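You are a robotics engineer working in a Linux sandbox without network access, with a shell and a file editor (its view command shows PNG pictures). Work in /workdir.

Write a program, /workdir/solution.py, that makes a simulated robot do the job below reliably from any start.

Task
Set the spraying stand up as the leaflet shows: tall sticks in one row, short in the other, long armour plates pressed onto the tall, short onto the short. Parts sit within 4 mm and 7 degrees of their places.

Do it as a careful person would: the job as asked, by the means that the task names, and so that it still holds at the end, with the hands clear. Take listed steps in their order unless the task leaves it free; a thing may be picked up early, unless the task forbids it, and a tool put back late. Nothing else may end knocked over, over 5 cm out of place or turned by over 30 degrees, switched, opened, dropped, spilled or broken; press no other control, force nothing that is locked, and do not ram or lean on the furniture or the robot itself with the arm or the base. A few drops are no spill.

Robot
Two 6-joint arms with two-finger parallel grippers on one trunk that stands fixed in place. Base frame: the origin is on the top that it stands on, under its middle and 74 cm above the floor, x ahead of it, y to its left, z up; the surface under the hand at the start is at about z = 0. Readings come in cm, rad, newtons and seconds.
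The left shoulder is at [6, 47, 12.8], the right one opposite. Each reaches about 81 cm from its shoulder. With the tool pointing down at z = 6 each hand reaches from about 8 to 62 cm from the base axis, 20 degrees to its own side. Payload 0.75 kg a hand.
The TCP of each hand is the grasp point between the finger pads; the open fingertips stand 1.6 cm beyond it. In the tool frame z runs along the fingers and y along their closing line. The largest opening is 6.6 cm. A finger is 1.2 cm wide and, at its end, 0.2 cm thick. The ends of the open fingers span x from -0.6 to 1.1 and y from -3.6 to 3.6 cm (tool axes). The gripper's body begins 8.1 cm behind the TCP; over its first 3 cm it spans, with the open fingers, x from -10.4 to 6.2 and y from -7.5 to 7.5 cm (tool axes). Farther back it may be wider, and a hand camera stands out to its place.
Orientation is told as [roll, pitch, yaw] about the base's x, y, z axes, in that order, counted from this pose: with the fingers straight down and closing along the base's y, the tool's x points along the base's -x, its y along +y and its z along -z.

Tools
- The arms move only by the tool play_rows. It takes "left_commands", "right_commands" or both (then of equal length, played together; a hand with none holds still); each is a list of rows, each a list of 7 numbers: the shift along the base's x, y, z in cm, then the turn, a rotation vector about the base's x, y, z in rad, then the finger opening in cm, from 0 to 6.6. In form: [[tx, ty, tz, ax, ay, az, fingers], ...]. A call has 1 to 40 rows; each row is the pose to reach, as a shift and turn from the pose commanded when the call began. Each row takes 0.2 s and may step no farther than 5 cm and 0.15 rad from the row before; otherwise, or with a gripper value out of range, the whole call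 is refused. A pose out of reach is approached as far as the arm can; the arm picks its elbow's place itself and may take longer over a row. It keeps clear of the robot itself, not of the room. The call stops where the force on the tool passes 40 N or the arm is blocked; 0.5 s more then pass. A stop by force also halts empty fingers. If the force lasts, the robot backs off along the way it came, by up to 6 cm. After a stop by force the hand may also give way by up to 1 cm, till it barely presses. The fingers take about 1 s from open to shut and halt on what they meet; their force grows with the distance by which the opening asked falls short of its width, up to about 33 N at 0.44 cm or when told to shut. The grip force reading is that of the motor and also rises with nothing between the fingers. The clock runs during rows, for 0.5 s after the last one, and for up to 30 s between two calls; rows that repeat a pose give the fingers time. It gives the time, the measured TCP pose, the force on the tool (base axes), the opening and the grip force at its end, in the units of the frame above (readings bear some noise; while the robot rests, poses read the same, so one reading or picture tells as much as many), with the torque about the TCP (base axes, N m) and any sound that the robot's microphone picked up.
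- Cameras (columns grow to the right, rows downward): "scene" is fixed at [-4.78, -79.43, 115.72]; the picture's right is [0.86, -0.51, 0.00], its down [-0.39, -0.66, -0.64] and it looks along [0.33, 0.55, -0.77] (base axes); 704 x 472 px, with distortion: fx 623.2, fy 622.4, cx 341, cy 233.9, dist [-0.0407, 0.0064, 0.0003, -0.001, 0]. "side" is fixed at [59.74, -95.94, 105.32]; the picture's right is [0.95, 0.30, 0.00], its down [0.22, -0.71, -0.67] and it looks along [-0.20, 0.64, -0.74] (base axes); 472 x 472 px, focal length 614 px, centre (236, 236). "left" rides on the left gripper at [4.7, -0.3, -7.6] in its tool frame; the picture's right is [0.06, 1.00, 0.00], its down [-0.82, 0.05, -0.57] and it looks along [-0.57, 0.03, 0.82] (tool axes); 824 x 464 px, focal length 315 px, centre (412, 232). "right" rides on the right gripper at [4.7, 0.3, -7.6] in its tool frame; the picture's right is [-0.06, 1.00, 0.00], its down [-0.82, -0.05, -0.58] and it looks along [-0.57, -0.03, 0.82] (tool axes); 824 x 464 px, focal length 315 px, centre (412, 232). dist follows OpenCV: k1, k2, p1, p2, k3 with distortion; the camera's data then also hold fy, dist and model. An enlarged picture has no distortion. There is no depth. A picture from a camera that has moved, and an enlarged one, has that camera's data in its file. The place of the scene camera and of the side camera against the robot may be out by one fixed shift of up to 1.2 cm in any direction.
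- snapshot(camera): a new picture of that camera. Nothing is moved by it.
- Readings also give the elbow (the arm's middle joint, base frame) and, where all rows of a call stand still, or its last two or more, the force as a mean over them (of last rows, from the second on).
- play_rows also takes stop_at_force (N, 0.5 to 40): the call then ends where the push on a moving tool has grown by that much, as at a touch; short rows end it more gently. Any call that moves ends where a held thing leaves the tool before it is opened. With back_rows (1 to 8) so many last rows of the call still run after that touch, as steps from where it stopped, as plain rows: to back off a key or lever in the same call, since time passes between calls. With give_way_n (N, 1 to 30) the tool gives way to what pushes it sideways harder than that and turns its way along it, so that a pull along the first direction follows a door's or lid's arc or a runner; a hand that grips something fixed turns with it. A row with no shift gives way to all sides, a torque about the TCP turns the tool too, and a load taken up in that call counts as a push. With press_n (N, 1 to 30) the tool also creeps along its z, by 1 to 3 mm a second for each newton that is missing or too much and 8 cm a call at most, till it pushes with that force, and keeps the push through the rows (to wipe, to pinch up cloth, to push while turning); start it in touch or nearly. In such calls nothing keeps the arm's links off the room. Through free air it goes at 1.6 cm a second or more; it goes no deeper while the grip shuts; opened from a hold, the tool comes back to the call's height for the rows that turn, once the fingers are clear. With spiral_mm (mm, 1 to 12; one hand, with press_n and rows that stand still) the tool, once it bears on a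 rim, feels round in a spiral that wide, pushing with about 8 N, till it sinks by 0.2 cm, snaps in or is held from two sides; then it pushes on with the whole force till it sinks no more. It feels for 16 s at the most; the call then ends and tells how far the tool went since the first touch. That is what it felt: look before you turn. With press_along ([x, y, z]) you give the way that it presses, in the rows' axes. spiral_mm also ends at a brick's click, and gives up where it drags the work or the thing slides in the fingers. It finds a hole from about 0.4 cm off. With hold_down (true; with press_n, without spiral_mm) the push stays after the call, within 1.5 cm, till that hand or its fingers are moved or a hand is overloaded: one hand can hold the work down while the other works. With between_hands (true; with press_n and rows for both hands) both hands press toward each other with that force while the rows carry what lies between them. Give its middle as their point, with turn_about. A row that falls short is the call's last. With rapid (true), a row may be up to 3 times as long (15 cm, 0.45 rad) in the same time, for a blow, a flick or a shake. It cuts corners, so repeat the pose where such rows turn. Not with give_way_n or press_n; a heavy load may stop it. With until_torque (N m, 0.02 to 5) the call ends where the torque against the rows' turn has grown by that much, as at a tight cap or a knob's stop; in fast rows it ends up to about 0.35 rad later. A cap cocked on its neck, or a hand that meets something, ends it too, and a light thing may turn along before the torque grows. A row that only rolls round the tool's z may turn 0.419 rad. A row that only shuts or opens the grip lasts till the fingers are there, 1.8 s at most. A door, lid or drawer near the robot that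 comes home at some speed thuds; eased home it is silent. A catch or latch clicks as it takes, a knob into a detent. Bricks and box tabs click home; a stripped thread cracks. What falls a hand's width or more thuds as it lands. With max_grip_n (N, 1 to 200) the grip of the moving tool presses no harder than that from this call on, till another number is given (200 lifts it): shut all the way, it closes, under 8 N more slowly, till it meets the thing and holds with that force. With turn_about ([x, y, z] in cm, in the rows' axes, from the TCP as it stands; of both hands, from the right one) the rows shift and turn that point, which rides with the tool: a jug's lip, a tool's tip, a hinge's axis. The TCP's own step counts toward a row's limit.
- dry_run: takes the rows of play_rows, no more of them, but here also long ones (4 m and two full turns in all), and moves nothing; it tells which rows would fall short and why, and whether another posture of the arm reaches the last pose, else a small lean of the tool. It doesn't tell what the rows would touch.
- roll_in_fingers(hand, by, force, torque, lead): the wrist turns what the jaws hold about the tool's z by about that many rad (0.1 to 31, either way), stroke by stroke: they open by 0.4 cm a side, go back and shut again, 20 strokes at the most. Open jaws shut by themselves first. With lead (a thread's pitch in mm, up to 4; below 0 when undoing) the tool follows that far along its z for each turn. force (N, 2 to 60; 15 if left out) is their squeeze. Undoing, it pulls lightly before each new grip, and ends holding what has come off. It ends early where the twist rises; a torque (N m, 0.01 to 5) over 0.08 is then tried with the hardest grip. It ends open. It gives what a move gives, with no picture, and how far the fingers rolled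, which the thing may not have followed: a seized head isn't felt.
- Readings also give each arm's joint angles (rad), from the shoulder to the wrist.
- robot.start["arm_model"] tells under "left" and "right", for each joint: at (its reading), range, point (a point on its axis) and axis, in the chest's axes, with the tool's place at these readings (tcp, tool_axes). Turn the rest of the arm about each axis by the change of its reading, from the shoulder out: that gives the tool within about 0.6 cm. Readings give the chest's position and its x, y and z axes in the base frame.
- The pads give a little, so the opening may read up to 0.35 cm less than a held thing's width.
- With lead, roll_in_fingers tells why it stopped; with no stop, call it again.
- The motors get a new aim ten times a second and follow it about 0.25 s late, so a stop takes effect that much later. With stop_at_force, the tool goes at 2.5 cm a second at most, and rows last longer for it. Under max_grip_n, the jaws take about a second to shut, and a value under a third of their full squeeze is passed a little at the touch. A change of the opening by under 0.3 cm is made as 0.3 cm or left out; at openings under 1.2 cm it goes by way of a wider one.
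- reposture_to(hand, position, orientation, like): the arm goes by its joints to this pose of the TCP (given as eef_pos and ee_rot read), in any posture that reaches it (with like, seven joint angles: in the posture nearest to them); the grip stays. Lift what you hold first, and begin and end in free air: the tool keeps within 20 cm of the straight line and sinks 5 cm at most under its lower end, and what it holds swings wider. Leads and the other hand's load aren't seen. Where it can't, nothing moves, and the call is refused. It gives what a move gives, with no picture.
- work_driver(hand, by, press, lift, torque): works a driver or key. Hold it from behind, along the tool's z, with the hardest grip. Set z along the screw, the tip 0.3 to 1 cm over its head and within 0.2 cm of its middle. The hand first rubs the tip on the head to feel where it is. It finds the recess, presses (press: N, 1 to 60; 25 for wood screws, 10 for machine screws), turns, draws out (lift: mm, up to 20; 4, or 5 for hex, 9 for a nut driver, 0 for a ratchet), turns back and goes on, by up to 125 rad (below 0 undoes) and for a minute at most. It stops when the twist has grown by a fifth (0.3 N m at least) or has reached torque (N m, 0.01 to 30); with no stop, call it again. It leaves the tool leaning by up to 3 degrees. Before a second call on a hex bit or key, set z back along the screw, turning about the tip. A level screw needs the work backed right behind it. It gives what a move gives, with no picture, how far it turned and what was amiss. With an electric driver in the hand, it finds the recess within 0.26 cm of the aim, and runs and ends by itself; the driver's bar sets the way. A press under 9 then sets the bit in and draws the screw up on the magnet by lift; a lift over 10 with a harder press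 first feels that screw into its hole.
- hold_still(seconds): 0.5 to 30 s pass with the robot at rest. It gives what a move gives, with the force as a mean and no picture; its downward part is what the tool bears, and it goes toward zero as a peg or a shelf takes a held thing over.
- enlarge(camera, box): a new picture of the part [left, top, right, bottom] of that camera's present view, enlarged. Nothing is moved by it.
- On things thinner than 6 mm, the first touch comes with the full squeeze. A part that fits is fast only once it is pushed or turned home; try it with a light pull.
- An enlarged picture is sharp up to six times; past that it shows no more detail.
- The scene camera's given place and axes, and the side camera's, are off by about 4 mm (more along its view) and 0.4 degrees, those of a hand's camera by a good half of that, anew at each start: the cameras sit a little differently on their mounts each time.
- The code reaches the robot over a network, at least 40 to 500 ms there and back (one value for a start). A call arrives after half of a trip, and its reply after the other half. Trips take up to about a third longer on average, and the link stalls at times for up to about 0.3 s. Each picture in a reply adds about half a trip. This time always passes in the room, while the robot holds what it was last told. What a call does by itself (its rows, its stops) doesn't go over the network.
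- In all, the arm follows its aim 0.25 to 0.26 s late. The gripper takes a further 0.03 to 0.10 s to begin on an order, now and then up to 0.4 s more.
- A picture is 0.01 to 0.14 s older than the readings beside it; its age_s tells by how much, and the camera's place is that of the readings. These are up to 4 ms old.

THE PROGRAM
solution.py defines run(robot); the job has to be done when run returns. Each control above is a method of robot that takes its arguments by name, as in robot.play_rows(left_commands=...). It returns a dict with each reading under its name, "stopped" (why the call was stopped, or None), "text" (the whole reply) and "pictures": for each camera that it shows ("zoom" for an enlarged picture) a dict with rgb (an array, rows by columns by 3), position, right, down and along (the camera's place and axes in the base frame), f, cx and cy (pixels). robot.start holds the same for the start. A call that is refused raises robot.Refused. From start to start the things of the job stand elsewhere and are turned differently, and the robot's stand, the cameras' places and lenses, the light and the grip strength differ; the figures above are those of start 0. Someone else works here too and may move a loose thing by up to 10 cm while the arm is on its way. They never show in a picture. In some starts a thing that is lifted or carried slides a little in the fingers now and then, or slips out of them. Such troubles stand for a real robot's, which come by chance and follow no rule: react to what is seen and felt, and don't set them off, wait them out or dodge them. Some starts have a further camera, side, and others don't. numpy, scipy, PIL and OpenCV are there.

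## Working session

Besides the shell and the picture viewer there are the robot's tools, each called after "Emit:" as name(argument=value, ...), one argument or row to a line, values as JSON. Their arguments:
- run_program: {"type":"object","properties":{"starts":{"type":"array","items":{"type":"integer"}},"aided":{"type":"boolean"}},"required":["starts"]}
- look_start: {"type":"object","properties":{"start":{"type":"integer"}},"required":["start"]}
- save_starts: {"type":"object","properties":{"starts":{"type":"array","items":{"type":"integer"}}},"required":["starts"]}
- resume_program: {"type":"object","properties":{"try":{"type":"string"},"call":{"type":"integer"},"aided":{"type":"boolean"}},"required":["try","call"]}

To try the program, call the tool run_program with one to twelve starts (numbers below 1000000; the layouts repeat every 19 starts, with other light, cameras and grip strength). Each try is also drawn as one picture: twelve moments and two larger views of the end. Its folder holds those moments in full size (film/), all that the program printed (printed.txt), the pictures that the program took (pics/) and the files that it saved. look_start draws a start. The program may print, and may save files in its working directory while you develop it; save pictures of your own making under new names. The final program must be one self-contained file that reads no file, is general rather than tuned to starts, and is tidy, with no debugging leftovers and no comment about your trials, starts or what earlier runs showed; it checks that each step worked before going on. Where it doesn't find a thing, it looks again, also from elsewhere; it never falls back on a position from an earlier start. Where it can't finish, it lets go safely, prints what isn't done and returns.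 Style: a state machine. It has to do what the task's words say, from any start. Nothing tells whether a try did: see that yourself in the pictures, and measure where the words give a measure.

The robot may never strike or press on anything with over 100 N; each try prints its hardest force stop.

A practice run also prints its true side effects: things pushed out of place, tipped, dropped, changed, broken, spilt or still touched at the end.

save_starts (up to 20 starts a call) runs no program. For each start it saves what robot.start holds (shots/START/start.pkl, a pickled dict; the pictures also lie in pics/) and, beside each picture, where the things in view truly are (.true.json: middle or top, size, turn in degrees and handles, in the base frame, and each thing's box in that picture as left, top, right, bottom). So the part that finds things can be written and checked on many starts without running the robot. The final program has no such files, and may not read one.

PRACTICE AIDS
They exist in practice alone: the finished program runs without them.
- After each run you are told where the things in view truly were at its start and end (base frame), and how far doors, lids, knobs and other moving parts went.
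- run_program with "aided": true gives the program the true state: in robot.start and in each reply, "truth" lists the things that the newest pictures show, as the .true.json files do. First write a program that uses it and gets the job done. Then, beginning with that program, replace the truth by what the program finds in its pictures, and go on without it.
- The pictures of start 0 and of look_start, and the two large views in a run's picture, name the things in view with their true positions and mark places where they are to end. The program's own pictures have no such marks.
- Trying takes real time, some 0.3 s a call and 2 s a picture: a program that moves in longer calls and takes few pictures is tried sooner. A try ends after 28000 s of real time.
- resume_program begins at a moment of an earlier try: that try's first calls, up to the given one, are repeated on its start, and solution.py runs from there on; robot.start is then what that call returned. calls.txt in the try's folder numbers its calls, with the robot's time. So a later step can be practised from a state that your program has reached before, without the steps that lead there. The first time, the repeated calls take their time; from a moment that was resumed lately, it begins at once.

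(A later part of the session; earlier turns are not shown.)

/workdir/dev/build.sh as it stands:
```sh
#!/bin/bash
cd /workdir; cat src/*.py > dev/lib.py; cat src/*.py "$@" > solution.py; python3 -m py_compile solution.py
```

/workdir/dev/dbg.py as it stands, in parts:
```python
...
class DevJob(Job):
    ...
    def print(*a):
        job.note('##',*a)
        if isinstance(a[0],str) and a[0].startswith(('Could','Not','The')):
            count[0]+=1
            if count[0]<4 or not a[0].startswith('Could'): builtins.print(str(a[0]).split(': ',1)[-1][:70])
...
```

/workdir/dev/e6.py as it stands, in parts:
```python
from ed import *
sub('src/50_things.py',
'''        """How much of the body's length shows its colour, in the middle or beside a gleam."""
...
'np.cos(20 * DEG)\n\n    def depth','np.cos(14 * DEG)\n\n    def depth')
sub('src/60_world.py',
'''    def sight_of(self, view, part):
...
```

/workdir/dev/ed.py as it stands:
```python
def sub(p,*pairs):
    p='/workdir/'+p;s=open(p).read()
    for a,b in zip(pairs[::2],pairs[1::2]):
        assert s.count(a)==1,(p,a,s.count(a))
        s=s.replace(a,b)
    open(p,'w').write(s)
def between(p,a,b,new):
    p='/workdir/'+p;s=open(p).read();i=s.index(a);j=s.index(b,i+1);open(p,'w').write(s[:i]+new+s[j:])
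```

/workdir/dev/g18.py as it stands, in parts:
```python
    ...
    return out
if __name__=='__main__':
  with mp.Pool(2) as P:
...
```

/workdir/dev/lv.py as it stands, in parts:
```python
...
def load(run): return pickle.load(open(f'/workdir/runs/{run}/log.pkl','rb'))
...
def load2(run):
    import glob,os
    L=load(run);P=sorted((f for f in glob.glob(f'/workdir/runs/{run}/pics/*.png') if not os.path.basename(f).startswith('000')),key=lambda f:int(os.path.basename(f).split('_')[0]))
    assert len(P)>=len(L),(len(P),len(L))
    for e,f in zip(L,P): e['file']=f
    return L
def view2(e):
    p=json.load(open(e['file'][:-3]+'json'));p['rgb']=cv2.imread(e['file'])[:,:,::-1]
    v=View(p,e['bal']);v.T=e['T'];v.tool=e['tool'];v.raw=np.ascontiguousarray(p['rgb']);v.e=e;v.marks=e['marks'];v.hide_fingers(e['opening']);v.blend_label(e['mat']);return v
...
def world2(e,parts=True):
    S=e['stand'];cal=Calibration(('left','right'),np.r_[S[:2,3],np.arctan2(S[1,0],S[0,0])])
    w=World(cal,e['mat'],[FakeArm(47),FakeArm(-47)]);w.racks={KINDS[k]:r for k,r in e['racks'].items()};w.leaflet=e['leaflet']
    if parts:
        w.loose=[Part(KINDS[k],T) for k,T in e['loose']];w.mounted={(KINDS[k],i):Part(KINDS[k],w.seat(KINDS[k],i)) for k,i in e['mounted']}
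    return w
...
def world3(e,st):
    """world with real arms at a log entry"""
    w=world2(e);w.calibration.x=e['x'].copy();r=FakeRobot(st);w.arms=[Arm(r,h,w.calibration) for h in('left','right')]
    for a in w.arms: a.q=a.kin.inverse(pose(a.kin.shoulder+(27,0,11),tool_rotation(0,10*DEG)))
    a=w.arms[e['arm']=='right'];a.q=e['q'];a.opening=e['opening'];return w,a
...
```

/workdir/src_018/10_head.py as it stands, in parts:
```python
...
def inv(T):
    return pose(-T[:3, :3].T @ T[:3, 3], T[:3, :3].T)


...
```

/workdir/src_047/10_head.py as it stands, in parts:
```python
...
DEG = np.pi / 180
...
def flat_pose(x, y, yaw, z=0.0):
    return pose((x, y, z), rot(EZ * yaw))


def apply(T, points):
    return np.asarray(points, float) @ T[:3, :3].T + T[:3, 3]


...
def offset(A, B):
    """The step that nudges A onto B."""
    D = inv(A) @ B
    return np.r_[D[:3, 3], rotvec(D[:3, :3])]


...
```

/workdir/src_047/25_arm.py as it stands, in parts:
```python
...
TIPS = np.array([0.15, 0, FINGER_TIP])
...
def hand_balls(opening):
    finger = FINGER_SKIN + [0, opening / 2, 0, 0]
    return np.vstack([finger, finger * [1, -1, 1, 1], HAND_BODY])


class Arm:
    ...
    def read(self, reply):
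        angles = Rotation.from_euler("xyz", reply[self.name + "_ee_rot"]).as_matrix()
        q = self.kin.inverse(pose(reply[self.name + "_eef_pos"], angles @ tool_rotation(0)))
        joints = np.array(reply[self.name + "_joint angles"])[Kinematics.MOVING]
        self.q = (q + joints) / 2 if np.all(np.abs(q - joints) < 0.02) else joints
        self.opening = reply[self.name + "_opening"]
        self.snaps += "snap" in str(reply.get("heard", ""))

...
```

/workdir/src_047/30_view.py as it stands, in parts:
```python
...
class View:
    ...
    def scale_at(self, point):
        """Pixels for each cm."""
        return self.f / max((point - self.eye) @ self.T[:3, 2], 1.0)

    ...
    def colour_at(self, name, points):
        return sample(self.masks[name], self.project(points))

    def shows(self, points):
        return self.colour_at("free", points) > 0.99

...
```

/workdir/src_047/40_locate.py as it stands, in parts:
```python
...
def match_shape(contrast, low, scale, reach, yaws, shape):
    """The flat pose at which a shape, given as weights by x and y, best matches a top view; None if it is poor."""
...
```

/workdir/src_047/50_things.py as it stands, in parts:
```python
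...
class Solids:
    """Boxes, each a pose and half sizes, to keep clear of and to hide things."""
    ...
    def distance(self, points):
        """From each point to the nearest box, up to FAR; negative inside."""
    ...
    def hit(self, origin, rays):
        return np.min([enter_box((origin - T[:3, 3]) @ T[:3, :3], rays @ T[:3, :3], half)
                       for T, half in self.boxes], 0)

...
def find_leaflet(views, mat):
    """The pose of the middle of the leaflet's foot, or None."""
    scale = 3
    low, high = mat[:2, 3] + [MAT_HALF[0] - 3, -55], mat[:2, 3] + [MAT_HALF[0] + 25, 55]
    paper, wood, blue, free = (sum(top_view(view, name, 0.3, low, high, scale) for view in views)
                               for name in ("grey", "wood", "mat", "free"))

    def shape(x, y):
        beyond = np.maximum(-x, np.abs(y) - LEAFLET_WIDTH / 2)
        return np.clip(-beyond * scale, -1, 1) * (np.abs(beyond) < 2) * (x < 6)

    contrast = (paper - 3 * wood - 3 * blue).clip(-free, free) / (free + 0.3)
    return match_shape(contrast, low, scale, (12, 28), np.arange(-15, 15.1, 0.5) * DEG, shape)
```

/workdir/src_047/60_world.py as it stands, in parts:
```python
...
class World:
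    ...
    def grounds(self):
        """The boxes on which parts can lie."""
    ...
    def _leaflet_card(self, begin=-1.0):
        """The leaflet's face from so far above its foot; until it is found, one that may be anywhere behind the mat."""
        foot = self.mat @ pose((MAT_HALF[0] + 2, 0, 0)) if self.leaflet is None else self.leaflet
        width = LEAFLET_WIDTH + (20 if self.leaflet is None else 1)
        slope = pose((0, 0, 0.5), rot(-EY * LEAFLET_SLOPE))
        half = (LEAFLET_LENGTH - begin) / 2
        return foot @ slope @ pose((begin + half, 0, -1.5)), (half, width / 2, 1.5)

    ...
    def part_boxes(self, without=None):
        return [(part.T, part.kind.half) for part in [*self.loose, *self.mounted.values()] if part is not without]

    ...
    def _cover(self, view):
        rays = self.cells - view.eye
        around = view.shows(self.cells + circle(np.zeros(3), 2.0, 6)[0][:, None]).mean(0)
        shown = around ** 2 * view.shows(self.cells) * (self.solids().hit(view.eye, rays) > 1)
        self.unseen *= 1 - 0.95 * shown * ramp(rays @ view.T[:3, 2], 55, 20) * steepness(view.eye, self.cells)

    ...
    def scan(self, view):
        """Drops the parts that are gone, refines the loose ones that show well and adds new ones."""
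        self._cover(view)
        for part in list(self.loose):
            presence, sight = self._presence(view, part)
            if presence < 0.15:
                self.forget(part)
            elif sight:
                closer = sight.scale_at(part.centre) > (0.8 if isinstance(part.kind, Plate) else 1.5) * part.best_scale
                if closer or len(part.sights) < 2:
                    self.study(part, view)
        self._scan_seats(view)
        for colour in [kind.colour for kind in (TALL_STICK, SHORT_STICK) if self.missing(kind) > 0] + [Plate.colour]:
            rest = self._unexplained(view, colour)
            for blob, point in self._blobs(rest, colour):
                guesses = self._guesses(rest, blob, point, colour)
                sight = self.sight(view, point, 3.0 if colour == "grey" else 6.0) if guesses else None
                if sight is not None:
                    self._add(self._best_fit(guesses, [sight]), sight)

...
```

```bash
cd /workdir; ls -d runs/04[0-7]_* | sed 's/_start.*//' | uniq -c; for r in 040 041 042 043 044 046; do ls runs/${r}_*/log.pkl 2>/dev/null | wc -l; done; grep -n "def hand_balls" -B22 -A22 src/20_kin.py src/25_arm.py | cut -d- -f3-
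```

```text
      1 runs/040
     12 runs/041
     12 runs/042
      8 runs/043
     12 runs/044
     12 runs/045
     12 runs/046
     12 runs/047
0
12
0
8
12
12
                     + [[x, 0, -11.7, 3.0] for x in (-4.5, -7.3, -10.0)]
                     + [[0, y, -12.0, 3.3] for y in (-2, 2)] + [[0, 0, -16.0, 3.5], [0, 0, -20.0, 4.0]])


def finger_corners(opening, side, sections=FINGER):
    return np.array([[x, side * (opening / 2 + y), z]
                     for z, x0, x1, y0, y1 in sections for x in (x0, x1) for y in (y0, y1)])


def finger_skin():
    """Small balls spread over the surface of the shut finger on the +y side."""
    balls = []
    for z in (FINGER_TIP, 1.0, 0.3, -0.5, -1.3, -2.2, -3.3, -4.6, -6.2):
        x0, x1, y0, y1 = (np.interp(-z, -FINGER[:, 0], FINGER[:, k]) for k in range(1, 5))
        balls += [[x, y, z, 0.2 * ramp(-z, 0, 4)]
                  for x in np.linspace(x0, x1, int((x1 - x0) / 1.3) + 2) for y in (y0, y1)]
    return np.array(balls)


FINGER_SKIN = finger_skin()


src/25_arm.py:34:def hand_balls(opening):
    finger = FINGER_SKIN + [0, opening / 2, 0, 0]
    return np.vstack([finger, finger * [1, -1, 1, 1], HAND_BODY])


class Arm:
    """One arm: where its hand truly is, and moves that allow for the joints' friction and give."""
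    FRICTION = np.array([2.5, 10.5, 7.5, 3.0, 3.0, 2.5]) * 1e-3
    STICKING = np.array([0, 1, 1, 0, 0, 0])
    STIFFNESS = np.array([90, 280, 340, 60, 220, 50]) * 100.0

    def __init__(self, robot, name, calibration):
        self.robot, self.name, self.calibration = robot, name, calibration
        start = robot.start
        self.kin = Kinematics(start["arm_model"][name], np.array(start["chest position"]))
        self.side = np.sign(self.kin.shoulder[1])
        self.grip = WIDE_OPEN
        self.snaps = self.looks = 0
        self.drift = 0.1
        self.read(start)
        self.eye = inv(self.kin.forward(self.q)) @ camera_pose(start["pictures"][name])
        self.command = self.q_seen = self.q
```

```bash
cd /workdir; sed -n 1,34p src/25_arm.py; cd dev; cat > q7.py <<'EOF'
from lv import *
def edge(e,F):
    eye=apply(inv(F),e['T'][:3,3])
    if not e['marks'] or abs(eye[1])>35 or eye[0]<-28: return None
    v=view2(e);w=world2(e);rows=[]
    xs=np.arange(-1.5,3.5,0.05)
    for y in np.arange(-20,21,2.):
        P=apply(F,np.c_[xs,np.full(len(xs),y),np.full(len(xs),0.38)])
        if not v.shows(P).all() or v.scale_at(P[0])<9: continue
        if (Solids(w.part_boxes()+w.grounds()[2:]).hit(v.eye,P-v.eye)<1).any(): continue
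        g=v.colour_at('grey',P);wd=v.colour_at('wood',P)
        if wd[:10].mean()<0.8 or v.colour_at('red',P).max()>0.2: continue
        k=np.argmax(g>0.5)
        if g[k]<=0.5 or g[k:k+6].mean()<0.7: continue
        rows.append((y,xs[k]))
    return np.median(np.array(rows)[:,1]) if len(rows)>1 else None
if __name__=='__main__':
  for run in sys.argv[1:]:
    L=load2(run);out=[];F=L[-1]['leaflet']
    n=len(L);idx=list(range(0,12))+list(range(12,n,max(1,n//45)))
    for i in idx:
        x=edge(L[i],F)
        if x is not None: out.append(f"{x:.1f}")
    print(run,' '.join(out),flush=True)
EOF
cd ../runs; R=$(ls -d 044_*); cd ../dev; python q7.py $(echo $R | cut -d' ' -f1-6) > /tmp/a.txt & python q7.py $(echo $R | cut -d' ' -f7-12) > /tmp/b.txt; wait; cat /tmp/a.txt /tmp/b.txt
```

```text
# -------------------------------------------------------------------- arms

WIDE_OPEN = 6.6
FINGER_TIP = 1.65
TIPS = np.array([0.15, 0, FINGER_TIP])
# Cross-sections of a finger in tool axes: z, x from, x to, gap behind the pad, thickness.
FINGER = np.array([[FINGER_TIP, -0.35, 0.7, 0.0, 0.2], [0.0, -1.0, 0.95, 0.05, 0.9], [-2.0, -2.0, 1.45, 0.2, 1.8],
                   [-4.6, -3.2, 2.5, 0.4, 2.7], [-5.6, -3.0, 2.4, 0.4, 2.7]])
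# Balls that cover the rest of the hand, in tool axes: x, y, z, radius.
HAND_BODY = np.array([[x, y, -8.6, 1.7] for x in (-1.4, 1.4) for y in np.linspace(-6.3, 6.3, 8)]
                     + [[4.8, y, -8.7, 1.9] for y in (-0.7, 0.7)] + [[3.2, 0, -11.0, 2.2]]
                     + [[x, 0, -11.7, 3.0] for x in (-4.5, -7.3, -10.0)]
                     + [[0, y, -12.0, 3.3] for y in (-2, 2)] + [[0, 0, -16.0, 3.5], [0, 0, -20.0, 4.0]])


def finger_corners(opening, side, sections=FINGER):
    return np.array([[x, side * (opening / 2 + y), z]
                     for z, x0, x1, y0, y1 in sections for x in (x0, x1) for y in (y0, y1)])


def finger_skin():
    """Small balls spread over the surface of the shut finger on the +y side."""
    balls = []
    for z in (FINGER_TIP, 1.0, 0.3, -0.5, -1.3, -2.2, -3.3, -4.6, -6.2):
        x0, x1, y0, y1 = (np.interp(-z, -FINGER[:, 0], FINGER[:, k]) for k in range(1, 5))
        balls += [[x, y, z, 0.2 * ramp(-z, 0, 4)]
                  for x in np.linspace(x0, x1, int((x1 - x0) / 1.3) + 2) for y in (y0, y1)]
    return np.array(balls)


FINGER_SKIN = finger_skin()


def hand_balls(opening):
044_start168 0.1 0.1 0.1 0.1 0.3 0.3 0.2 0.1 0.0 0.0 0.0 0.0 0.1 0.1 0.0 0.1 0.0 0.1 0.1 0.1 0.1 0.1 0.0 0.1 0.1 0.1 0.1 0.1 0.0 0.1 0.1 0.1 0.1 0.1 0.1 0.1 0.1 0.1 0.1 0.1 -0.3 -0.1 0.0 0.0 0.1 0.1 0.1 0.1
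044_start169 0.0 0.0 -0.0 0.1 -0.0 -0.3 -0.1 0.0 -0.0 -0.0 -0.0 -0.1 -0.0 -0.0 -0.0 0.0 -0.0 -0.0 -0.0 -0.1 -0.1
044_start170 -0.0 -0.0 0.1 0.1 0.1 0.1 0.1 0.1 0.0 0.0 0.0 0.0 0.0 -0.0 0.0 0.0 0.2 0.2 0.1 0.0 0.1 0.2 0.1 0.2 0.3 0.3 0.2 0.0
044_start171 0.1 0.0 0.1 0.1 0.1 0.1 0.1 -0.1 0.1 0.1 0.0 0.0 0.0 0.0 0.1 0.1 0.1 0.0 0.1 0.1 0.1 0.1 0.0 0.1 0.2 0.1 0.1 0.2 0.1 0.1
044_start172 -0.0 -0.1 -0.2 -0.1 0.1 -0.2 -0.1 -0.2 -0.1 -0.1 -0.1 -0.1 -0.1 -0.1 -0.2 -0.1 -0.2 -0.2 -0.2 -0.2
044_start173 0.2 0.2 0.1 0.2 0.2 0.2 0.1 0.2 0.2 0.1 0.1 0.2 0.2 0.1 0.2 0.1 0.1 0.1 0.1 0.1 0.1 0.1 0.2 0.2 0.3 0.2 0.2 0.2
044_start174 -0.1 -0.2 0.3 0.5 0.0 0.4 0.3 0.1 0.2 0.1 0.0 -0.0 0.1 0.1 0.2 0.3 0.3 -0.1 0.1 0.4 0.2 0.4 0.4 0.1 -0.0 0.1
044_start175 0.0 -0.0 0.1 0.2 0.2 0.2 0.3 -0.1 0.1 0.1 0.0 0.0 0.0 0.1 0.1 0.1 0.0 0.0 0.1 -0.0 0.1 0.1 0.0 0.1 0.1 0.1 0.3 0.4 0.1 0.0
044_start176 -0.2 -0.2 -0.1 -0.1 -0.1 -0.1 -0.1 -0.0 -0.1 -0.2 -0.1 -0.2 -0.1 -0.1 -0.2 -0.1 -0.2 -0.1 -0.2 -0.1 -0.1 -0.0 -0.2 -0.1 -0.1
044_start177 0.1 0.1 0.1 0.1 0.2 0.2 0.1 0.1 0.0 0.1 0.1 0.1 0.1 0.1 0.1 0.2 0.1 0.1 0.1 0.1 0.1 0.1
044_start178 -0.1 -0.2 -0.2 -0.2 -0.1 -0.2 -0.1 -0.2 -0.2 -0.2 -0.2 -0.1 -0.1 -0.2 -0.2 -0.2 -0.2 -0.1 -0.1 -0.2 -0.1 -0.1 0.0 0.2 0.4 -0.2 -0.2
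044_start179 0.0 0.1 -0.1 -0.1 0.2 -0.1 0.0 -0.0 0.0 0.1 0.1 -0.1 -0.1 0.0 -0.0 -0.0 -0.1 -0.2 -0.1 0.1 -0.1 -0.1
```

```bash
cd /workdir/dev; cat > q8.py <<'EOF'
from lv import *
def go(run,a,b):
    st=int(run.split('start')[1]);L=load2(run);C=pickle.load(open(f'/workdir/runs/{run}/calls.pkl','rb'))
    print(run)
    for i in range(a,b):
        e=L[i+1];w,arm=world3(e,st);card=Solids([w._leaflet_card()])
        for c in range(L[i]['call'],L[i+1]['call']):
            n,k,r=C[c]
            if n=='snapshot' or f'{arm.name}_joint angles' not in r: continue
            arm.read(r);T=arm.tool;B=hand_balls(arm.opening)
            d=card.distance(apply(T,B[:,:3]))-B[:,3];j=d.argmin()
            if d[j]<2.5: print(' ',i+1,e['state'],c,n,'gap %.2f'%d[j],'ball',B[j],'tips',apply(inv(w.leaflet),apply(T,TIPS)),'z',T[:3,2],'x',T[:3,0],'F',np.array(r[arm.name+'_force']),r['stopped'])
go('047_start33',14,16);go('047_start19',44,50);go('047_start31',39,41);go('047_start34',37,47)
EOF
python q8.py
```

```text
047_start33
  15 ALIGN 41 play_rows gap 1.53 ball [-1.4 -6.3 -8.6  1.7] tips [-2.47  6.59  4.03] z [-0.01 -0.48 -0.88] x [ 0.01 -0.88  0.48] F [-10.7   6.5   0.7] None
  16 CHECK 43 play_rows gap 0.03 ball [-1.4 -6.3 -8.6  1.7] tips [-2.27  5.94  1.75] z [-0.   -0.51 -0.86] x [-0.02 -0.86  0.51] F [ 0.6 -1.   6.4] None
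  16 CHECK 44 play_rows gap -0.17 ball [-1.4 -6.3 -8.6  1.7] tips [-2.52  6.13  1.14] z [-0.01 -0.51 -0.86] x [-0.01 -0.86  0.51] F [-6.4  1.5  4.7] None
  16 CHECK 45 play_rows gap -0.34 ball [-1.4 -6.3 -8.6  1.7] tips [-2.4   6.14  1.01] z [-0.01 -0.51 -0.86] x [-0.   -0.86  0.51] F [-4.1  2.3  6.4] None
  16 CHECK 46 play_rows gap -0.34 ball [-1.4 -6.3 -8.6  1.7] tips [-2.37  6.13  1.02] z [-0.01 -0.51 -0.86] x [-0.   -0.86  0.51] F [-1.8  1.4  6.6] None
  16 CHECK 47 play_rows gap -0.43 ball [-1.4 -6.3 -8.6  1.7] tips [-2.3   6.13  1.04] z [-0.01 -0.51 -0.86] x [ 0.   -0.86  0.51] F [ 0.9 -1.8  4.6] None
  16 CHECK 48 play_rows gap -0.68 ball [-1.4 -6.3 -8.6  1.7] tips [-1.9   6.61  1.11] z [-0.01 -0.51 -0.86] x [ 0.01 -0.86  0.51] F [ 7.2 -5.5 -0.3] None
  16 CHECK 49 play_rows gap -0.63 ball [-1.4 -6.3 -8.6  1.7] tips [-1.97  6.58  1.16] z [-0.01 -0.51 -0.86] x [ 0.01 -0.86  0.51] F [-4.   1.6 -1.7] None
  16 CHECK 50 play_rows gap -0.62 ball [-1.4 -6.3 -8.6  1.7] tips [-1.98  6.58  1.17] z [-0.01 -0.51 -0.86] x [ 0.01 -0.86  0.51] F [ 1.1 -0.4 -1.4] None
  16 CHECK 51 play_rows gap 0.86 ball [-1.4 -6.3 -8.6  1.7] tips [-1.67  9.33  4.44] z [-0.02 -0.5  -0.86] x [ 0.02 -0.87  0.5 ] F [ 9.9 -6.  -2.4] None
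047_start19
  46 CHECK 162 play_rows gap 0.15 ball [-1.4  6.3 -8.6  1.7] tips [-2.11  0.58  1.64] z [ 0.01  0.48 -0.88] x [-0.02  0.88  0.48] F [2.  1.6 5.9] None
  46 CHECK 163 play_rows gap -0.08 ball [-1.4  6.3 -8.6  1.7] tips [-2.01  0.64  1.56] z [-0.    0.48 -0.88] x [-0.01  0.88  0.48] F [-5.9 -2.2  4.4] None
  46 CHECK 164 play_rows gap -0.09 ball [-1.4  6.3 -8.6  1.7] tips [-2.17  0.52  1.5 ] z [-0.01  0.48 -0.88] x [-0.01  0.88  0.48] F [-8.9 -4.   2. ] None
  46 CHECK 165 play_rows gap -0.24 ball [-1.4  6.3 -8.6  1.7] tips [-1.84  0.44  1.51] z [-0.    0.48 -0.88] x [-0.01  0.88  0.48] F [-0.7  0.6  3.5] None
  46 CHECK 166 play_rows gap -0.27 ball [-1.4  6.3 -8.6  1.7] tips [-2.03  0.23  1.36] z [-0.01  0.47 -0.88] x [-0.01  0.88  0.47] F [-9.3 -6.2  1.8] None
  46 CHECK 167 play_rows gap -0.27 ball [-1.4  6.3 -8.6  1.7] tips [-2.03  0.22  1.36] z [-0.01  0.47 -0.88] x [-0.01  0.88  0.47] F [-0.1 -1.1  0. ] None
  46 CHECK 168 play_rows gap 1.30 ball [-1.4  6.3 -8.6  1.7] tips [-1.62 -2.5   4.97] z [-0.02  0.47 -0.88] x [0.01 0.89 0.47] F [ 9.4  3.8 -1.6] None
047_start31
  41 SHOVE 130 play_rows gap 0.39 ball [-1.4 -6.3 -8.6  1.7] tips [-0.54 -0.64  1.18] z [ 0.1   0.42 -0.9 ] x [-0.82 -0.48 -0.32] F [-5.7 -4.8  2.1] None
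  41 SHOVE 131 play_rows gap 0.33 ball [-1.4 -6.3 -8.6  1.7] tips [-0.45 -0.64  1.19] z [ 0.1   0.42 -0.9 ] x [-0.82 -0.48 -0.32] F [-1.2 -0.4  3.9] None
  41 SHOVE 132 play_rows gap 0.28 ball [-1.4 -6.3 -8.6  1.7] tips [-0.51 -0.74  1.05] z [ 0.1   0.42 -0.9 ] x [-0.81 -0.49 -0.32] F [0.2 1.2 3.1] None
  41 SHOVE 133 play_rows gap -0.11 ball [-1.4 -6.3 -8.6  1.7] tips [-0.19  2.75  0.8 ] z [ 0.1   0.41 -0.91] x [-0.82 -0.48 -0.31] F [ -9.7 -10.6   1.7] None
  41 SHOVE 134 play_rows gap -0.21 ball [-0.35 -0.2   1.65  0.  ] tips [0.04 6.16 0.87] z [ 0.1   0.41 -0.9 ] x [-0.82 -0.47 -0.31] F [-10.9 -14.1   2.4] None
047_start34
  39 APPROACH 140 play_rows gap 2.11 ball [-1.4  6.3 -8.6  1.7] tips [-2.15 -2.12  3.93] z [ 0.06  0.47 -0.88] x [-0.03  0.88  0.47] F [-8.  -5.2  0.3] None
  40 GRIP 142 play_rows gap 0.99 ball [-1.4  6.3 -8.6  1.7] tips [-1.47 -0.64  2.52] z [ 0.09  0.5  -0.86] x [-0.04  0.87  0.5 ] F [-3.3 -1.7  2.3] None
  41 CARRY 144 play_rows gap -0.15 ball [-1.4  6.3 -8.6  1.7] tips [-1.52  0.54  0.66] z [ 0.08  0.5  -0.86] x [-0.04  0.86  0.5 ] F [-11.   -7.2   4.1] None
  41 CARRY 145 play_rows gap -0.33 ball [-1.4  6.3 -8.6  1.7] tips [-1.39  0.63  0.54] z [ 0.08  0.5  -0.86] x [-0.05  0.86  0.5 ] F [-7.4 -5.   5.4] None
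  41 CARRY 146 play_rows gap -0.35 ball [-1.4  6.3 -8.6  1.7] tips [-1.56  0.5   0.38] z [ 0.07  0.5  -0.86] x [-0.05  0.87  0.5 ] F [-4.6 -2.4  3.4] None
  41 CARRY 147 play_rows gap -0.35 ball [-1.4  6.3 -8.6  1.7] tips [-1.57  0.5   0.37] z [ 0.07  0.5  -0.86] x [-0.05  0.87  0.5 ] F [-4.4 -2.2  5.7] None
  41 CARRY 148 play_rows gap -0.37 ball [-1.4  6.3 -8.6  1.7] tips [-1.54  0.5   0.37] z [ 0.07  0.5  -0.86] x [-0.05  0.87  0.5 ] F [-10.   -4.8   4.1] None
  41 CARRY 149 play_rows gap -0.37 ball [-1.4  6.3 -8.6  1.7] tips [-1.53  0.5   0.37] z [ 0.07  0.5  -0.86] x [-0.05  0.87  0.5 ] F [-8.2 -5.8  3.7] None
  41 CARRY 150 play_rows gap -0.21 ball [-1.4  6.3 -8.6  1.7] tips [-1.61  0.38  0.72] z [ 0.06  0.49 -0.87] x [-0.04  0.87  0.49] F [-0.4  0.6 -4.2] None
  41 CARRY 151 play_rows gap 1.33 ball [-1.4  6.3 -8.6  1.7] tips [-1.15  0.57  3.78] z [ 0.08  0.5  -0.86] x [-0.05  0.87  0.5 ] F [ 9.8  6.1 -1. ] None
```

```bash
cd /workdir; grep -n "def colour_at" -A8 src/30_view.py; grep -n "def shows" -A6 src/30_view.py; grep -n "^def segment" -A6 src/10_head.py; grep -n "^def apply" -A4 src/10_head.py;  grep -n "^def ramp" -A4 src/10_head.py; cat dev/ed.py
```

```text
137:    def colour_at(self, name, points):
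138-        return sample(self.masks[name], self.project(points))
139-
140-    def shows(self, points):
141-        return self.colour_at("free", points) > 0.99
142-
143-    def _normals(self, points, outward, tangents):
144-        """Pixels of edge points, and the edges' directions and normals there."""
145-        pixels = self.project(points)
140:    def shows(self, points):
141-        return self.colour_at("free", points) > 0.99
142-
143-    def _normals(self, points, outward, tangents):
144-        """Pixels of edge points, and the edges' directions and normals there."""
145-        pixels = self.project(points)
146-        along = unit(self.project(points + 0.01 * tangents) - pixels)
77:def apply(T, points):
78-    return np.asarray(points, float) @ T[:3, :3].T + T[:3, 3]
79-
80-
81-def shifted(T, shift):
123:def ramp(value, low, high):
124-    return np.clip((value - low) / (high - low), 0, 1)
125-
126-
127-def orthonormal(columns):
def sub(p,*pairs):
    p='/workdir/'+p;s=open(p).read()
    for a,b in zip(pairs[::2],pairs[1::2]):
        assert s.count(a)==1,(p,a,s.count(a))
        s=s.replace(a,b)
    open(p,'w').write(s)
def between(p,a,b,new):
    p='/workdir/'+p;s=open(p).read();i=s.index(a);j=s.index(b,i+1);open(p,'w').write(s[:i]+new+s[j:])
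```

```bash
cd /workdir/dev; cat > e20.py <<'EOF'
from ed import *
sub('src/50_things.py','''    contrast = (paper - 3 * wood - 3 * blue).clip(-free, free) / (free + 0.3)
    return match_shape(contrast, low, scale, (12, 28), np.arange(-15, 15.1, 0.5) * DEG, shape)
''','''    contrast = (paper - 3 * wood - 3 * blue).clip(-free, free) / (free + 0.3)
    return match_shape(contrast, low, scale, (12, 28), np.arange(-15, 15.1, 0.5) * DEG, shape)


def follow_leaflet(view, leaflet):
    """The leaflet's pose, set right if its lower edge shows well and plainly elsewhere."""
    shifts, turns, ys = np.mgrid[-1:2.5:0.1, -4 * DEG:4.1 * DEG:0.5 * DEG, -20:20.1:0.5]
    edge = apply(leaflet, np.stack([shifts - turns * ys, ys, np.full(ys.shape, 0.35)], -1))
    before, behind = edge - 0.3 * leaflet[:3, 0], edge + 0.3 * leaflet[:3, 0]
    lengths = 0.5 * np.sum(view.colour_at("wood", before) * view.colour_at("grey", behind) * view.shows(edge), -1)
    if lengths.max() < 10 or lengths[10, 8] > 0.6 * lengths.max():
        return leaflet
    best = lengths > 0.9 * lengths.max()
    return leaflet @ flat_pose(shifts[best].mean(), 0, turns[best].mean())
''')
sub('src/60_world.py','''        self._cover(view)
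        for part in list(self.loose):''','''        if self.leaflet is not None and view.marks:
            self.leaflet = follow_leaflet(view, self.leaflet)
        self._cover(view)
        for part in list(self.loose):''')
EOF
python e20.py; cd ..; dev/build.sh; cd dev; cat > q9.py <<'EOF'
from lv import *
for run in sys.argv[1:]:
    L=load2(run);F=F0=L[-1]['leaflet'];out=[];t=0;n=0
    for i,e in enumerate(L):
        if not e['marks'] or e['state'] not in('ORIENT','SEARCH','APPROACH','ALIGN','CHECK','SHOVE','RECOVER'): continue
        if abs(e['T'][1,3])>45: continue
        v=view2(e);t0=time.process_time();G=follow_leaflet(v,F);t+=time.process_time()-t0;n+=1
        if G is not F: o=offset(F0,G);out.append(f"{i}{e['state'][:3]}:{o[0]:.1f}/{o[5]/DEG:.1f}");F=G
    print(run,f'{t/n:.3f}s',' '.join(out),flush=True)
EOF
python q9.py 047_start19 047_start26 047_start33 047_start31 047_start34 047_start21 > /tmp/a.txt & python q9.py 044_start168 044_start174 044_start178 044_start170 044_start175 > /tmp/b.txt; wait; cat /tmp/a.txt /tmp/b.txt
```

```text
047_start19 0.007s 15ALI:0.5/0.5 46CHE:1.0/0.3
047_start26 0.007s 16CHE:0.4/0.0 54SEA:0.7/0.6 100SEA:0.9/1.0 116SEA:0.5/0.4 118SEA:0.8/0.9
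047_start33 0.008s 20ALI:1.1/-2.1
047_start31 0.007s 41SHO:1.1/0.3 87CHE:1.4/0.1
047_start34 0.007s 4ORI:-0.3/-0.1 7ORI:0.0/0.1 47ALI:1.1/0.8
047_start21 0.007s 4ORI:-0.3/-0.6 7ORI:-0.1/-0.1
044_start168 0.007s 
044_start174 0.007s 13REC:-0.1/2.0 14APP:0.1/0.8 137ALI:-0.1/-1.2 170CHE:0.1/0.7
044_start178 0.007s 0ORI:-0.4/-0.2 15ALI:-0.1/-0.3
044_start170 0.007s 172ALI:0.2/0.6
044_start175 0.007s 17ALI:0.3/-0.2 20APP:0.0/0.0
```

```bash
cd /workdir/dev; cat > e21.py <<'EOF'
from ed import *
between('src/50_things.py','def follow_leaflet','''    return leaflet @ flat_pose(shifts[best].mean()''','''def follow_leaflet(view, leaflet):
    """The leaflet is light and may be nudged: its pose, set right by as much of its lower edge as shows."""
    nudges = np.mgrid[-10:25, -8:9].reshape(2, -1).T * (0.1, 0.5 * DEG)
    xs, ys = np.broadcast_arrays(nudges[:, :1], np.linspace(-20, 20, 81))
    xs = xs - nudges[:, 1:] * ys
    edge, back = apply(leaflet, np.stack([xs, ys, np.full(xs.shape, 0.35)], -1)), 0.2 * leaflet[:3, 0]
    matches = view.colour_at("wood", edge - back) * view.colour_at("grey", edge + back) * view.shows(edge)
    shift, turn = nudges[np.argmax(matches.mean(1) - 0.12 * np.abs(xs).mean(1))]
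''')
sub('src/50_things.py','''    return leaflet @ flat_pose(shifts[best].mean(), 0, turns[best].mean())''','''    return leaflet @ flat_pose(shift, 0, turn)''')
sub('dev/q9.py','if G is not F:','if not np.allclose(G,F):')
EOF
python e21.py; cd ..; dev/build.sh; cd dev; python q9.py 047_start19 047_start26 047_start33 047_start31 047_start34 047_start21 > /tmp/a.txt & python q9.py 044_start168 044_start174 044_start178 044_start170 044_start175 > /tmp/b.txt; wait; cat /tmp/a.txt /tmp/b.txt | cut -c1-420
```

```text
047_start19 0.007s 0ORI:-0.1/-0.5 1ORI:-0.0/-0.5 4ORI:-0.1/-1.0 7ORI:-0.1/-0.0 9ORI:0.0/-0.5 10ORI:-0.1/-0.0 12APP:0.1/-1.0 15ALI:0.4/-0.5 18CHE:0.4/-1.0 19APP:0.3/-0.5 25CHE:0.3/-1.0 26APP:0.2/-0.5 29ALI:0.2/-1.0 33CHE:0.2/-0.5 37ALI:0.3/-0.5 41CHE:0.3/-1.0 42APP:0.2/-0.5 45ALI:0.1/-0.5 46CHE:0.9/0.5 50ALI:1.0/-0.0 61CHE:1.1/-0.0 62APP:1.0/0.5 72ALI:1.1/0.5 76SHO:1.0/0.5 78SEA:1.0/-0.0 83SEA:1.0/0.5 87SHO:1.0/1.0 88
047_start26 0.007s 0ORI:-0.1/-0.5 1ORI:-0.0/-0.5 3ORI:0.1/-0.5 4ORI:-0.1/-0.5 6ORI:-0.0/0.0 7ORI:-0.0/0.5 9ORI:0.1/0.0 10ORI:-0.0/0.0 12APP:0.2/-0.5 16CHE:0.3/0.5 17APP:0.3/0.0 24CHE:0.4/0.0 25APP:0.4/0.5 28ALI:0.4/0.0 39SEA:0.4/0.5 40SEA:0.3/0.5 43SEA:0.3/0.0 45SHO:0.3/0.5 48SHO:0.4/0.5 49SHO:0.6/1.0 50SHO:0.7/2.0 52SEA:0.7/1.0 54SEA:0.7/0.5 56SEA:0.7/1.0 60SEA:0.8/1.0 61SEA:0.7/1.0 65SEA:0.9/0.0 66SEA:0.8/0.5 70SEA
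047_start33 0.007s 0ORI:-0.2/-0.5 1ORI:-0.2/-1.0 3ORI:-0.0/-0.5 4ORI:-0.2/-0.5 6ORI:-0.1/-0.0 9ORI:-0.0/-0.0 10ORI:-0.2/-0.0 11ORI:-0.1/0.5 16CHE:0.9/-3.5 17APP:0.8/-3.0 23CHE:1.1/-2.0 38SHO:1.1/-1.5 42REC:1.1/-2.0
047_start31 0.007s 0ORI:-0.1/0.0 1ORI:-0.1/-0.5 3ORI:-0.0/0.0 4ORI:-0.1/0.0 6ORI:-0.0/0.5 12APP:0.2/-0.5 16CHE:0.1/0.5 28ALI:0.2/-0.5 32CHE:0.1/0.0 41SHO:1.0/0.5 45SEA:1.0/0.0 52SEA:0.9/0.5 58SEA:0.9/0.0 59SEA:1.0/0.0 65SEA:1.0/0.5 68SEA:1.0/0.0 69SEA:0.9/0.0 72SEA:0.9/0.5 73SEA:1.0/0.5 84ALI:1.2/0.5 87CHE:1.3/0.0
047_start34 0.007s 0ORI:-0.2/0.0 3ORI:-0.1/0.0 4ORI:-0.3/0.0 5ORI:-0.3/-0.5 6ORI:-0.1/0.0 7ORI:-0.0/0.0 10ORI:-0.1/0.5 12APP:0.1/-0.5 16CHE:0.1/0.0 30CHE:0.3/0.5 31APP:-0.0/-0.5 34ALI:0.1/0.0 38CHE:0.2/-0.5 47ALI:0.8/-0.5 48ALI:0.9/0.0 51CHE:1.1/0.5
047_start21 0.007s 0ORI:-0.3/-0.5 3ORI:-0.2/-0.0 4ORI:-0.3/-0.5 7ORI:-0.1/0.0 16CHE:-0.2/-0.5 28ALI:-0.1/-0.5 32APP:-0.2/-0.5 35ALI:-0.1/-0.0 38CHE:-0.0/-0.5 39SHO:-0.3/0.5 40SHO:-0.3/-0.0 41APP:-0.2/-0.0
044_start168 0.007s 0ORI:-0.1/-0.5 3ORI:-0.0/-0.5 4ORI:-0.2/-0.5 5ORI:-0.2/-1.0 7ORI:-0.1/0.5 9ORI:-0.0/-0.0 10ORI:-0.1/-0.0 11ORI:-0.1/0.5 12APP:-0.1/-1.0 15ALI:-0.0/-0.0 16ALI:0.1/-0.0 24CHE:0.1/-0.5 25APP:0.1/-0.0 28ALI:-0.0/-0.5 56SEA:-0.0/-0.0
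044_start174 0.007s 0ORI:-0.1/0.5 1ORI:-0.0/0.5 4ORI:-0.1/0.5 6ORI:-0.0/1.0 10ORI:-0.1/1.0 12APP:0.1/1.5 14APP:0.1/1.0 22APP:-0.0/1.0 34ALI:-0.0/0.5 44CHE:0.1/0.5 54APP:0.2/-0.5 57ALI:0.1/0.0 60CHE:-0.0/0.5 69ALI:-0.0/1.0 72CHE:0.1/1.0 92ALI:0.3/1.0 95CHE:0.3/0.5 99ALI:0.2/1.0 100ALI:0.1/2.5 104ALI:0.2/1.0 105ALI:0.4/4.5 108CHE:0.1/3.0 114ALI:0.0/2.5 116CHE:0.0/2.0 117APP:0.1/1.0 126CHE:0.1/1.5 127SEA:0.1/1.0 136ALI:
044_start178 0.007s 0ORI:-0.4/-0.5 3ORI:-0.3/-0.0 4ORI:-0.4/-0.5 6ORI:-0.3/-0.0 7ORI:-0.3/0.5 9ORI:-0.2/-0.0 10ORI:-0.3/-0.0 12APP:-0.2/-0.5 15ALI:-0.2/-0.0 26CHE:-0.2/-0.5 27APP:-0.2/-0.0 30ALI:-0.2/-0.5 34APP:-0.2/-0.0 55APP:-0.3/-0.5 59ALI:-0.2/-0.5 84APP:-0.2/-0.0 88ALI:-0.1/-1.0 91CHE:-0.1/-0.0 92APP:-0.1/-0.5 98CHE:-0.1/-0.0 99APP:-0.1/-0.5 102ALI:-0.0/-0.5 103ALI:0.1/-0.5 105CHE:-0.0/-1.0 111ALI:0.1/-1.0 113CH
044_start170 0.007s 0ORI:-0.2/-0.0 1ORI:-0.2/-0.5 3ORI:-0.1/-0.0 4ORI:-0.2/-0.5 6ORI:-0.1/0.0 7ORI:-0.0/0.5 9ORI:-0.0/-0.0 10ORI:-0.0/0.5 12APP:-0.0/-0.0 15ALI:0.1/-0.0 20APP:-0.0/-0.0 38ALI:0.1/-0.0 40CHE:-0.0/-0.0 56APP:-0.0/-0.5 73APP:-0.0/0.0 106ALI:0.3/0.0 108ALI:0.2/0.0 116ALI:0.1/0.0 118CHE:-0.0/0.0 126APP:-0.0/0.5 129ALI:-0.1/0.5 130ALI:-0.0/0.5 141APP:-0.0/-0.0 146ALI:0.1/-0.0 151APP:0.1/0.5 163APP:0.2/-0.0 
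044_start175 0.007s 0ORI:-0.2/0.0 1ORI:-0.1/-0.5 3ORI:-0.0/0.0 4ORI:-0.2/0.0 5ORI:-0.1/-0.5 6ORI:-0.0/0.0 7ORI:0.1/0.0 9ORI:-0.0/0.5 10ORI:-0.1/0.5 11ORI:-0.1/1.0 12APP:0.1/0.0 15ALI:0.1/0.5 17ALI:0.2/0.5 20APP:-0.0/0.0 23ALI:0.1/0.0 31ALI:-0.0/0.0 96CHE:0.1/0.0 109ALI:0.2/0.5 113APP:0.1/-0.5 117ALI:-0.0/0.0 129APP:0.1/0.0 146APP:-0.0/0.5 154ALI:0.2/0.5 155ALI:0.1/1.0 157CHE:-0.1/1.0
```

```bash
cd /workdir/dev; cat > e22.py <<'EOF'
from ed import *
sub('src/50_things.py','matches.mean(1) - 0.12 * np.abs(xs).mean(1))]','matches.mean(1) - 0.12 * np.abs(xs).mean(1) - 0.15 * nudges.any(1))]','0.2 * leaflet[:3, 0]','0.25 * leaflet[:3, 0]')
EOF
python e22.py; cd ..; dev/build.sh; cd dev; python q9.py 047_start19 047_start26 047_start33 047_start31 047_start34 047_start21 > /tmp/a.txt & python q9.py 044_start168 044_start174 044_start178 044_start170 044_start175 > /tmp/b.txt; wait; cat /tmp/a.txt /tmp/b.txt | cut -c1-420
```

```text
047_start19 0.007s 0ORI:-0.2/-0.5 3ORI:-0.1/-0.5 15ALI:0.5/0.0 46CHE:0.9/0.5 72ALI:1.0/0.5
047_start26 0.007s 4ORI:-0.1/-0.5 7ORI:-0.1/0.5 9ORI:0.1/-0.0 16CHE:0.2/1.0 17APP:0.3/0.5 49SHO:0.4/-0.0 53SEA:0.7/1.0
047_start33 0.007s 0ORI:-0.2/-0.5 7ORI:-0.1/-0.0 20ALI:0.7/-3.5 23CHE:1.0/-2.0
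047_start31 0.007s 41SHO:0.9/0.0 84ALI:1.2/0.5
047_start34 0.007s 0ORI:-0.2/0.0 9ORI:-0.1/0.0 16CHE:0.1/0.0 47ALI:0.7/-1.0 51CHE:1.0/0.0
047_start21 0.007s 0ORI:-0.2/-0.0
044_start168 0.008s 0ORI:-0.1/-0.5 7ORI:-0.0/-0.0
044_start174 0.007s 9ORI:0.0/1.0 12APP:0.1/1.5 136ALI:0.2/0.5
044_start178 0.007s 0ORI:-0.4/0.0 9ORI:-0.3/0.0
044_start170 0.007s 0ORI:-0.2/-0.0 7ORI:-0.1/0.5 12APP:-0.0/-0.0 171ALI:0.2/0.5
044_start175 0.007s 4ORI:-0.2/0.0 6ORI:0.0/0.0 16ALI:0.1/0.5
```

```bash
cd /workdir; dev/build.sh dev/dbg.py dev/fault3.py; python -c "import solution"
```

```text
(no output)
```

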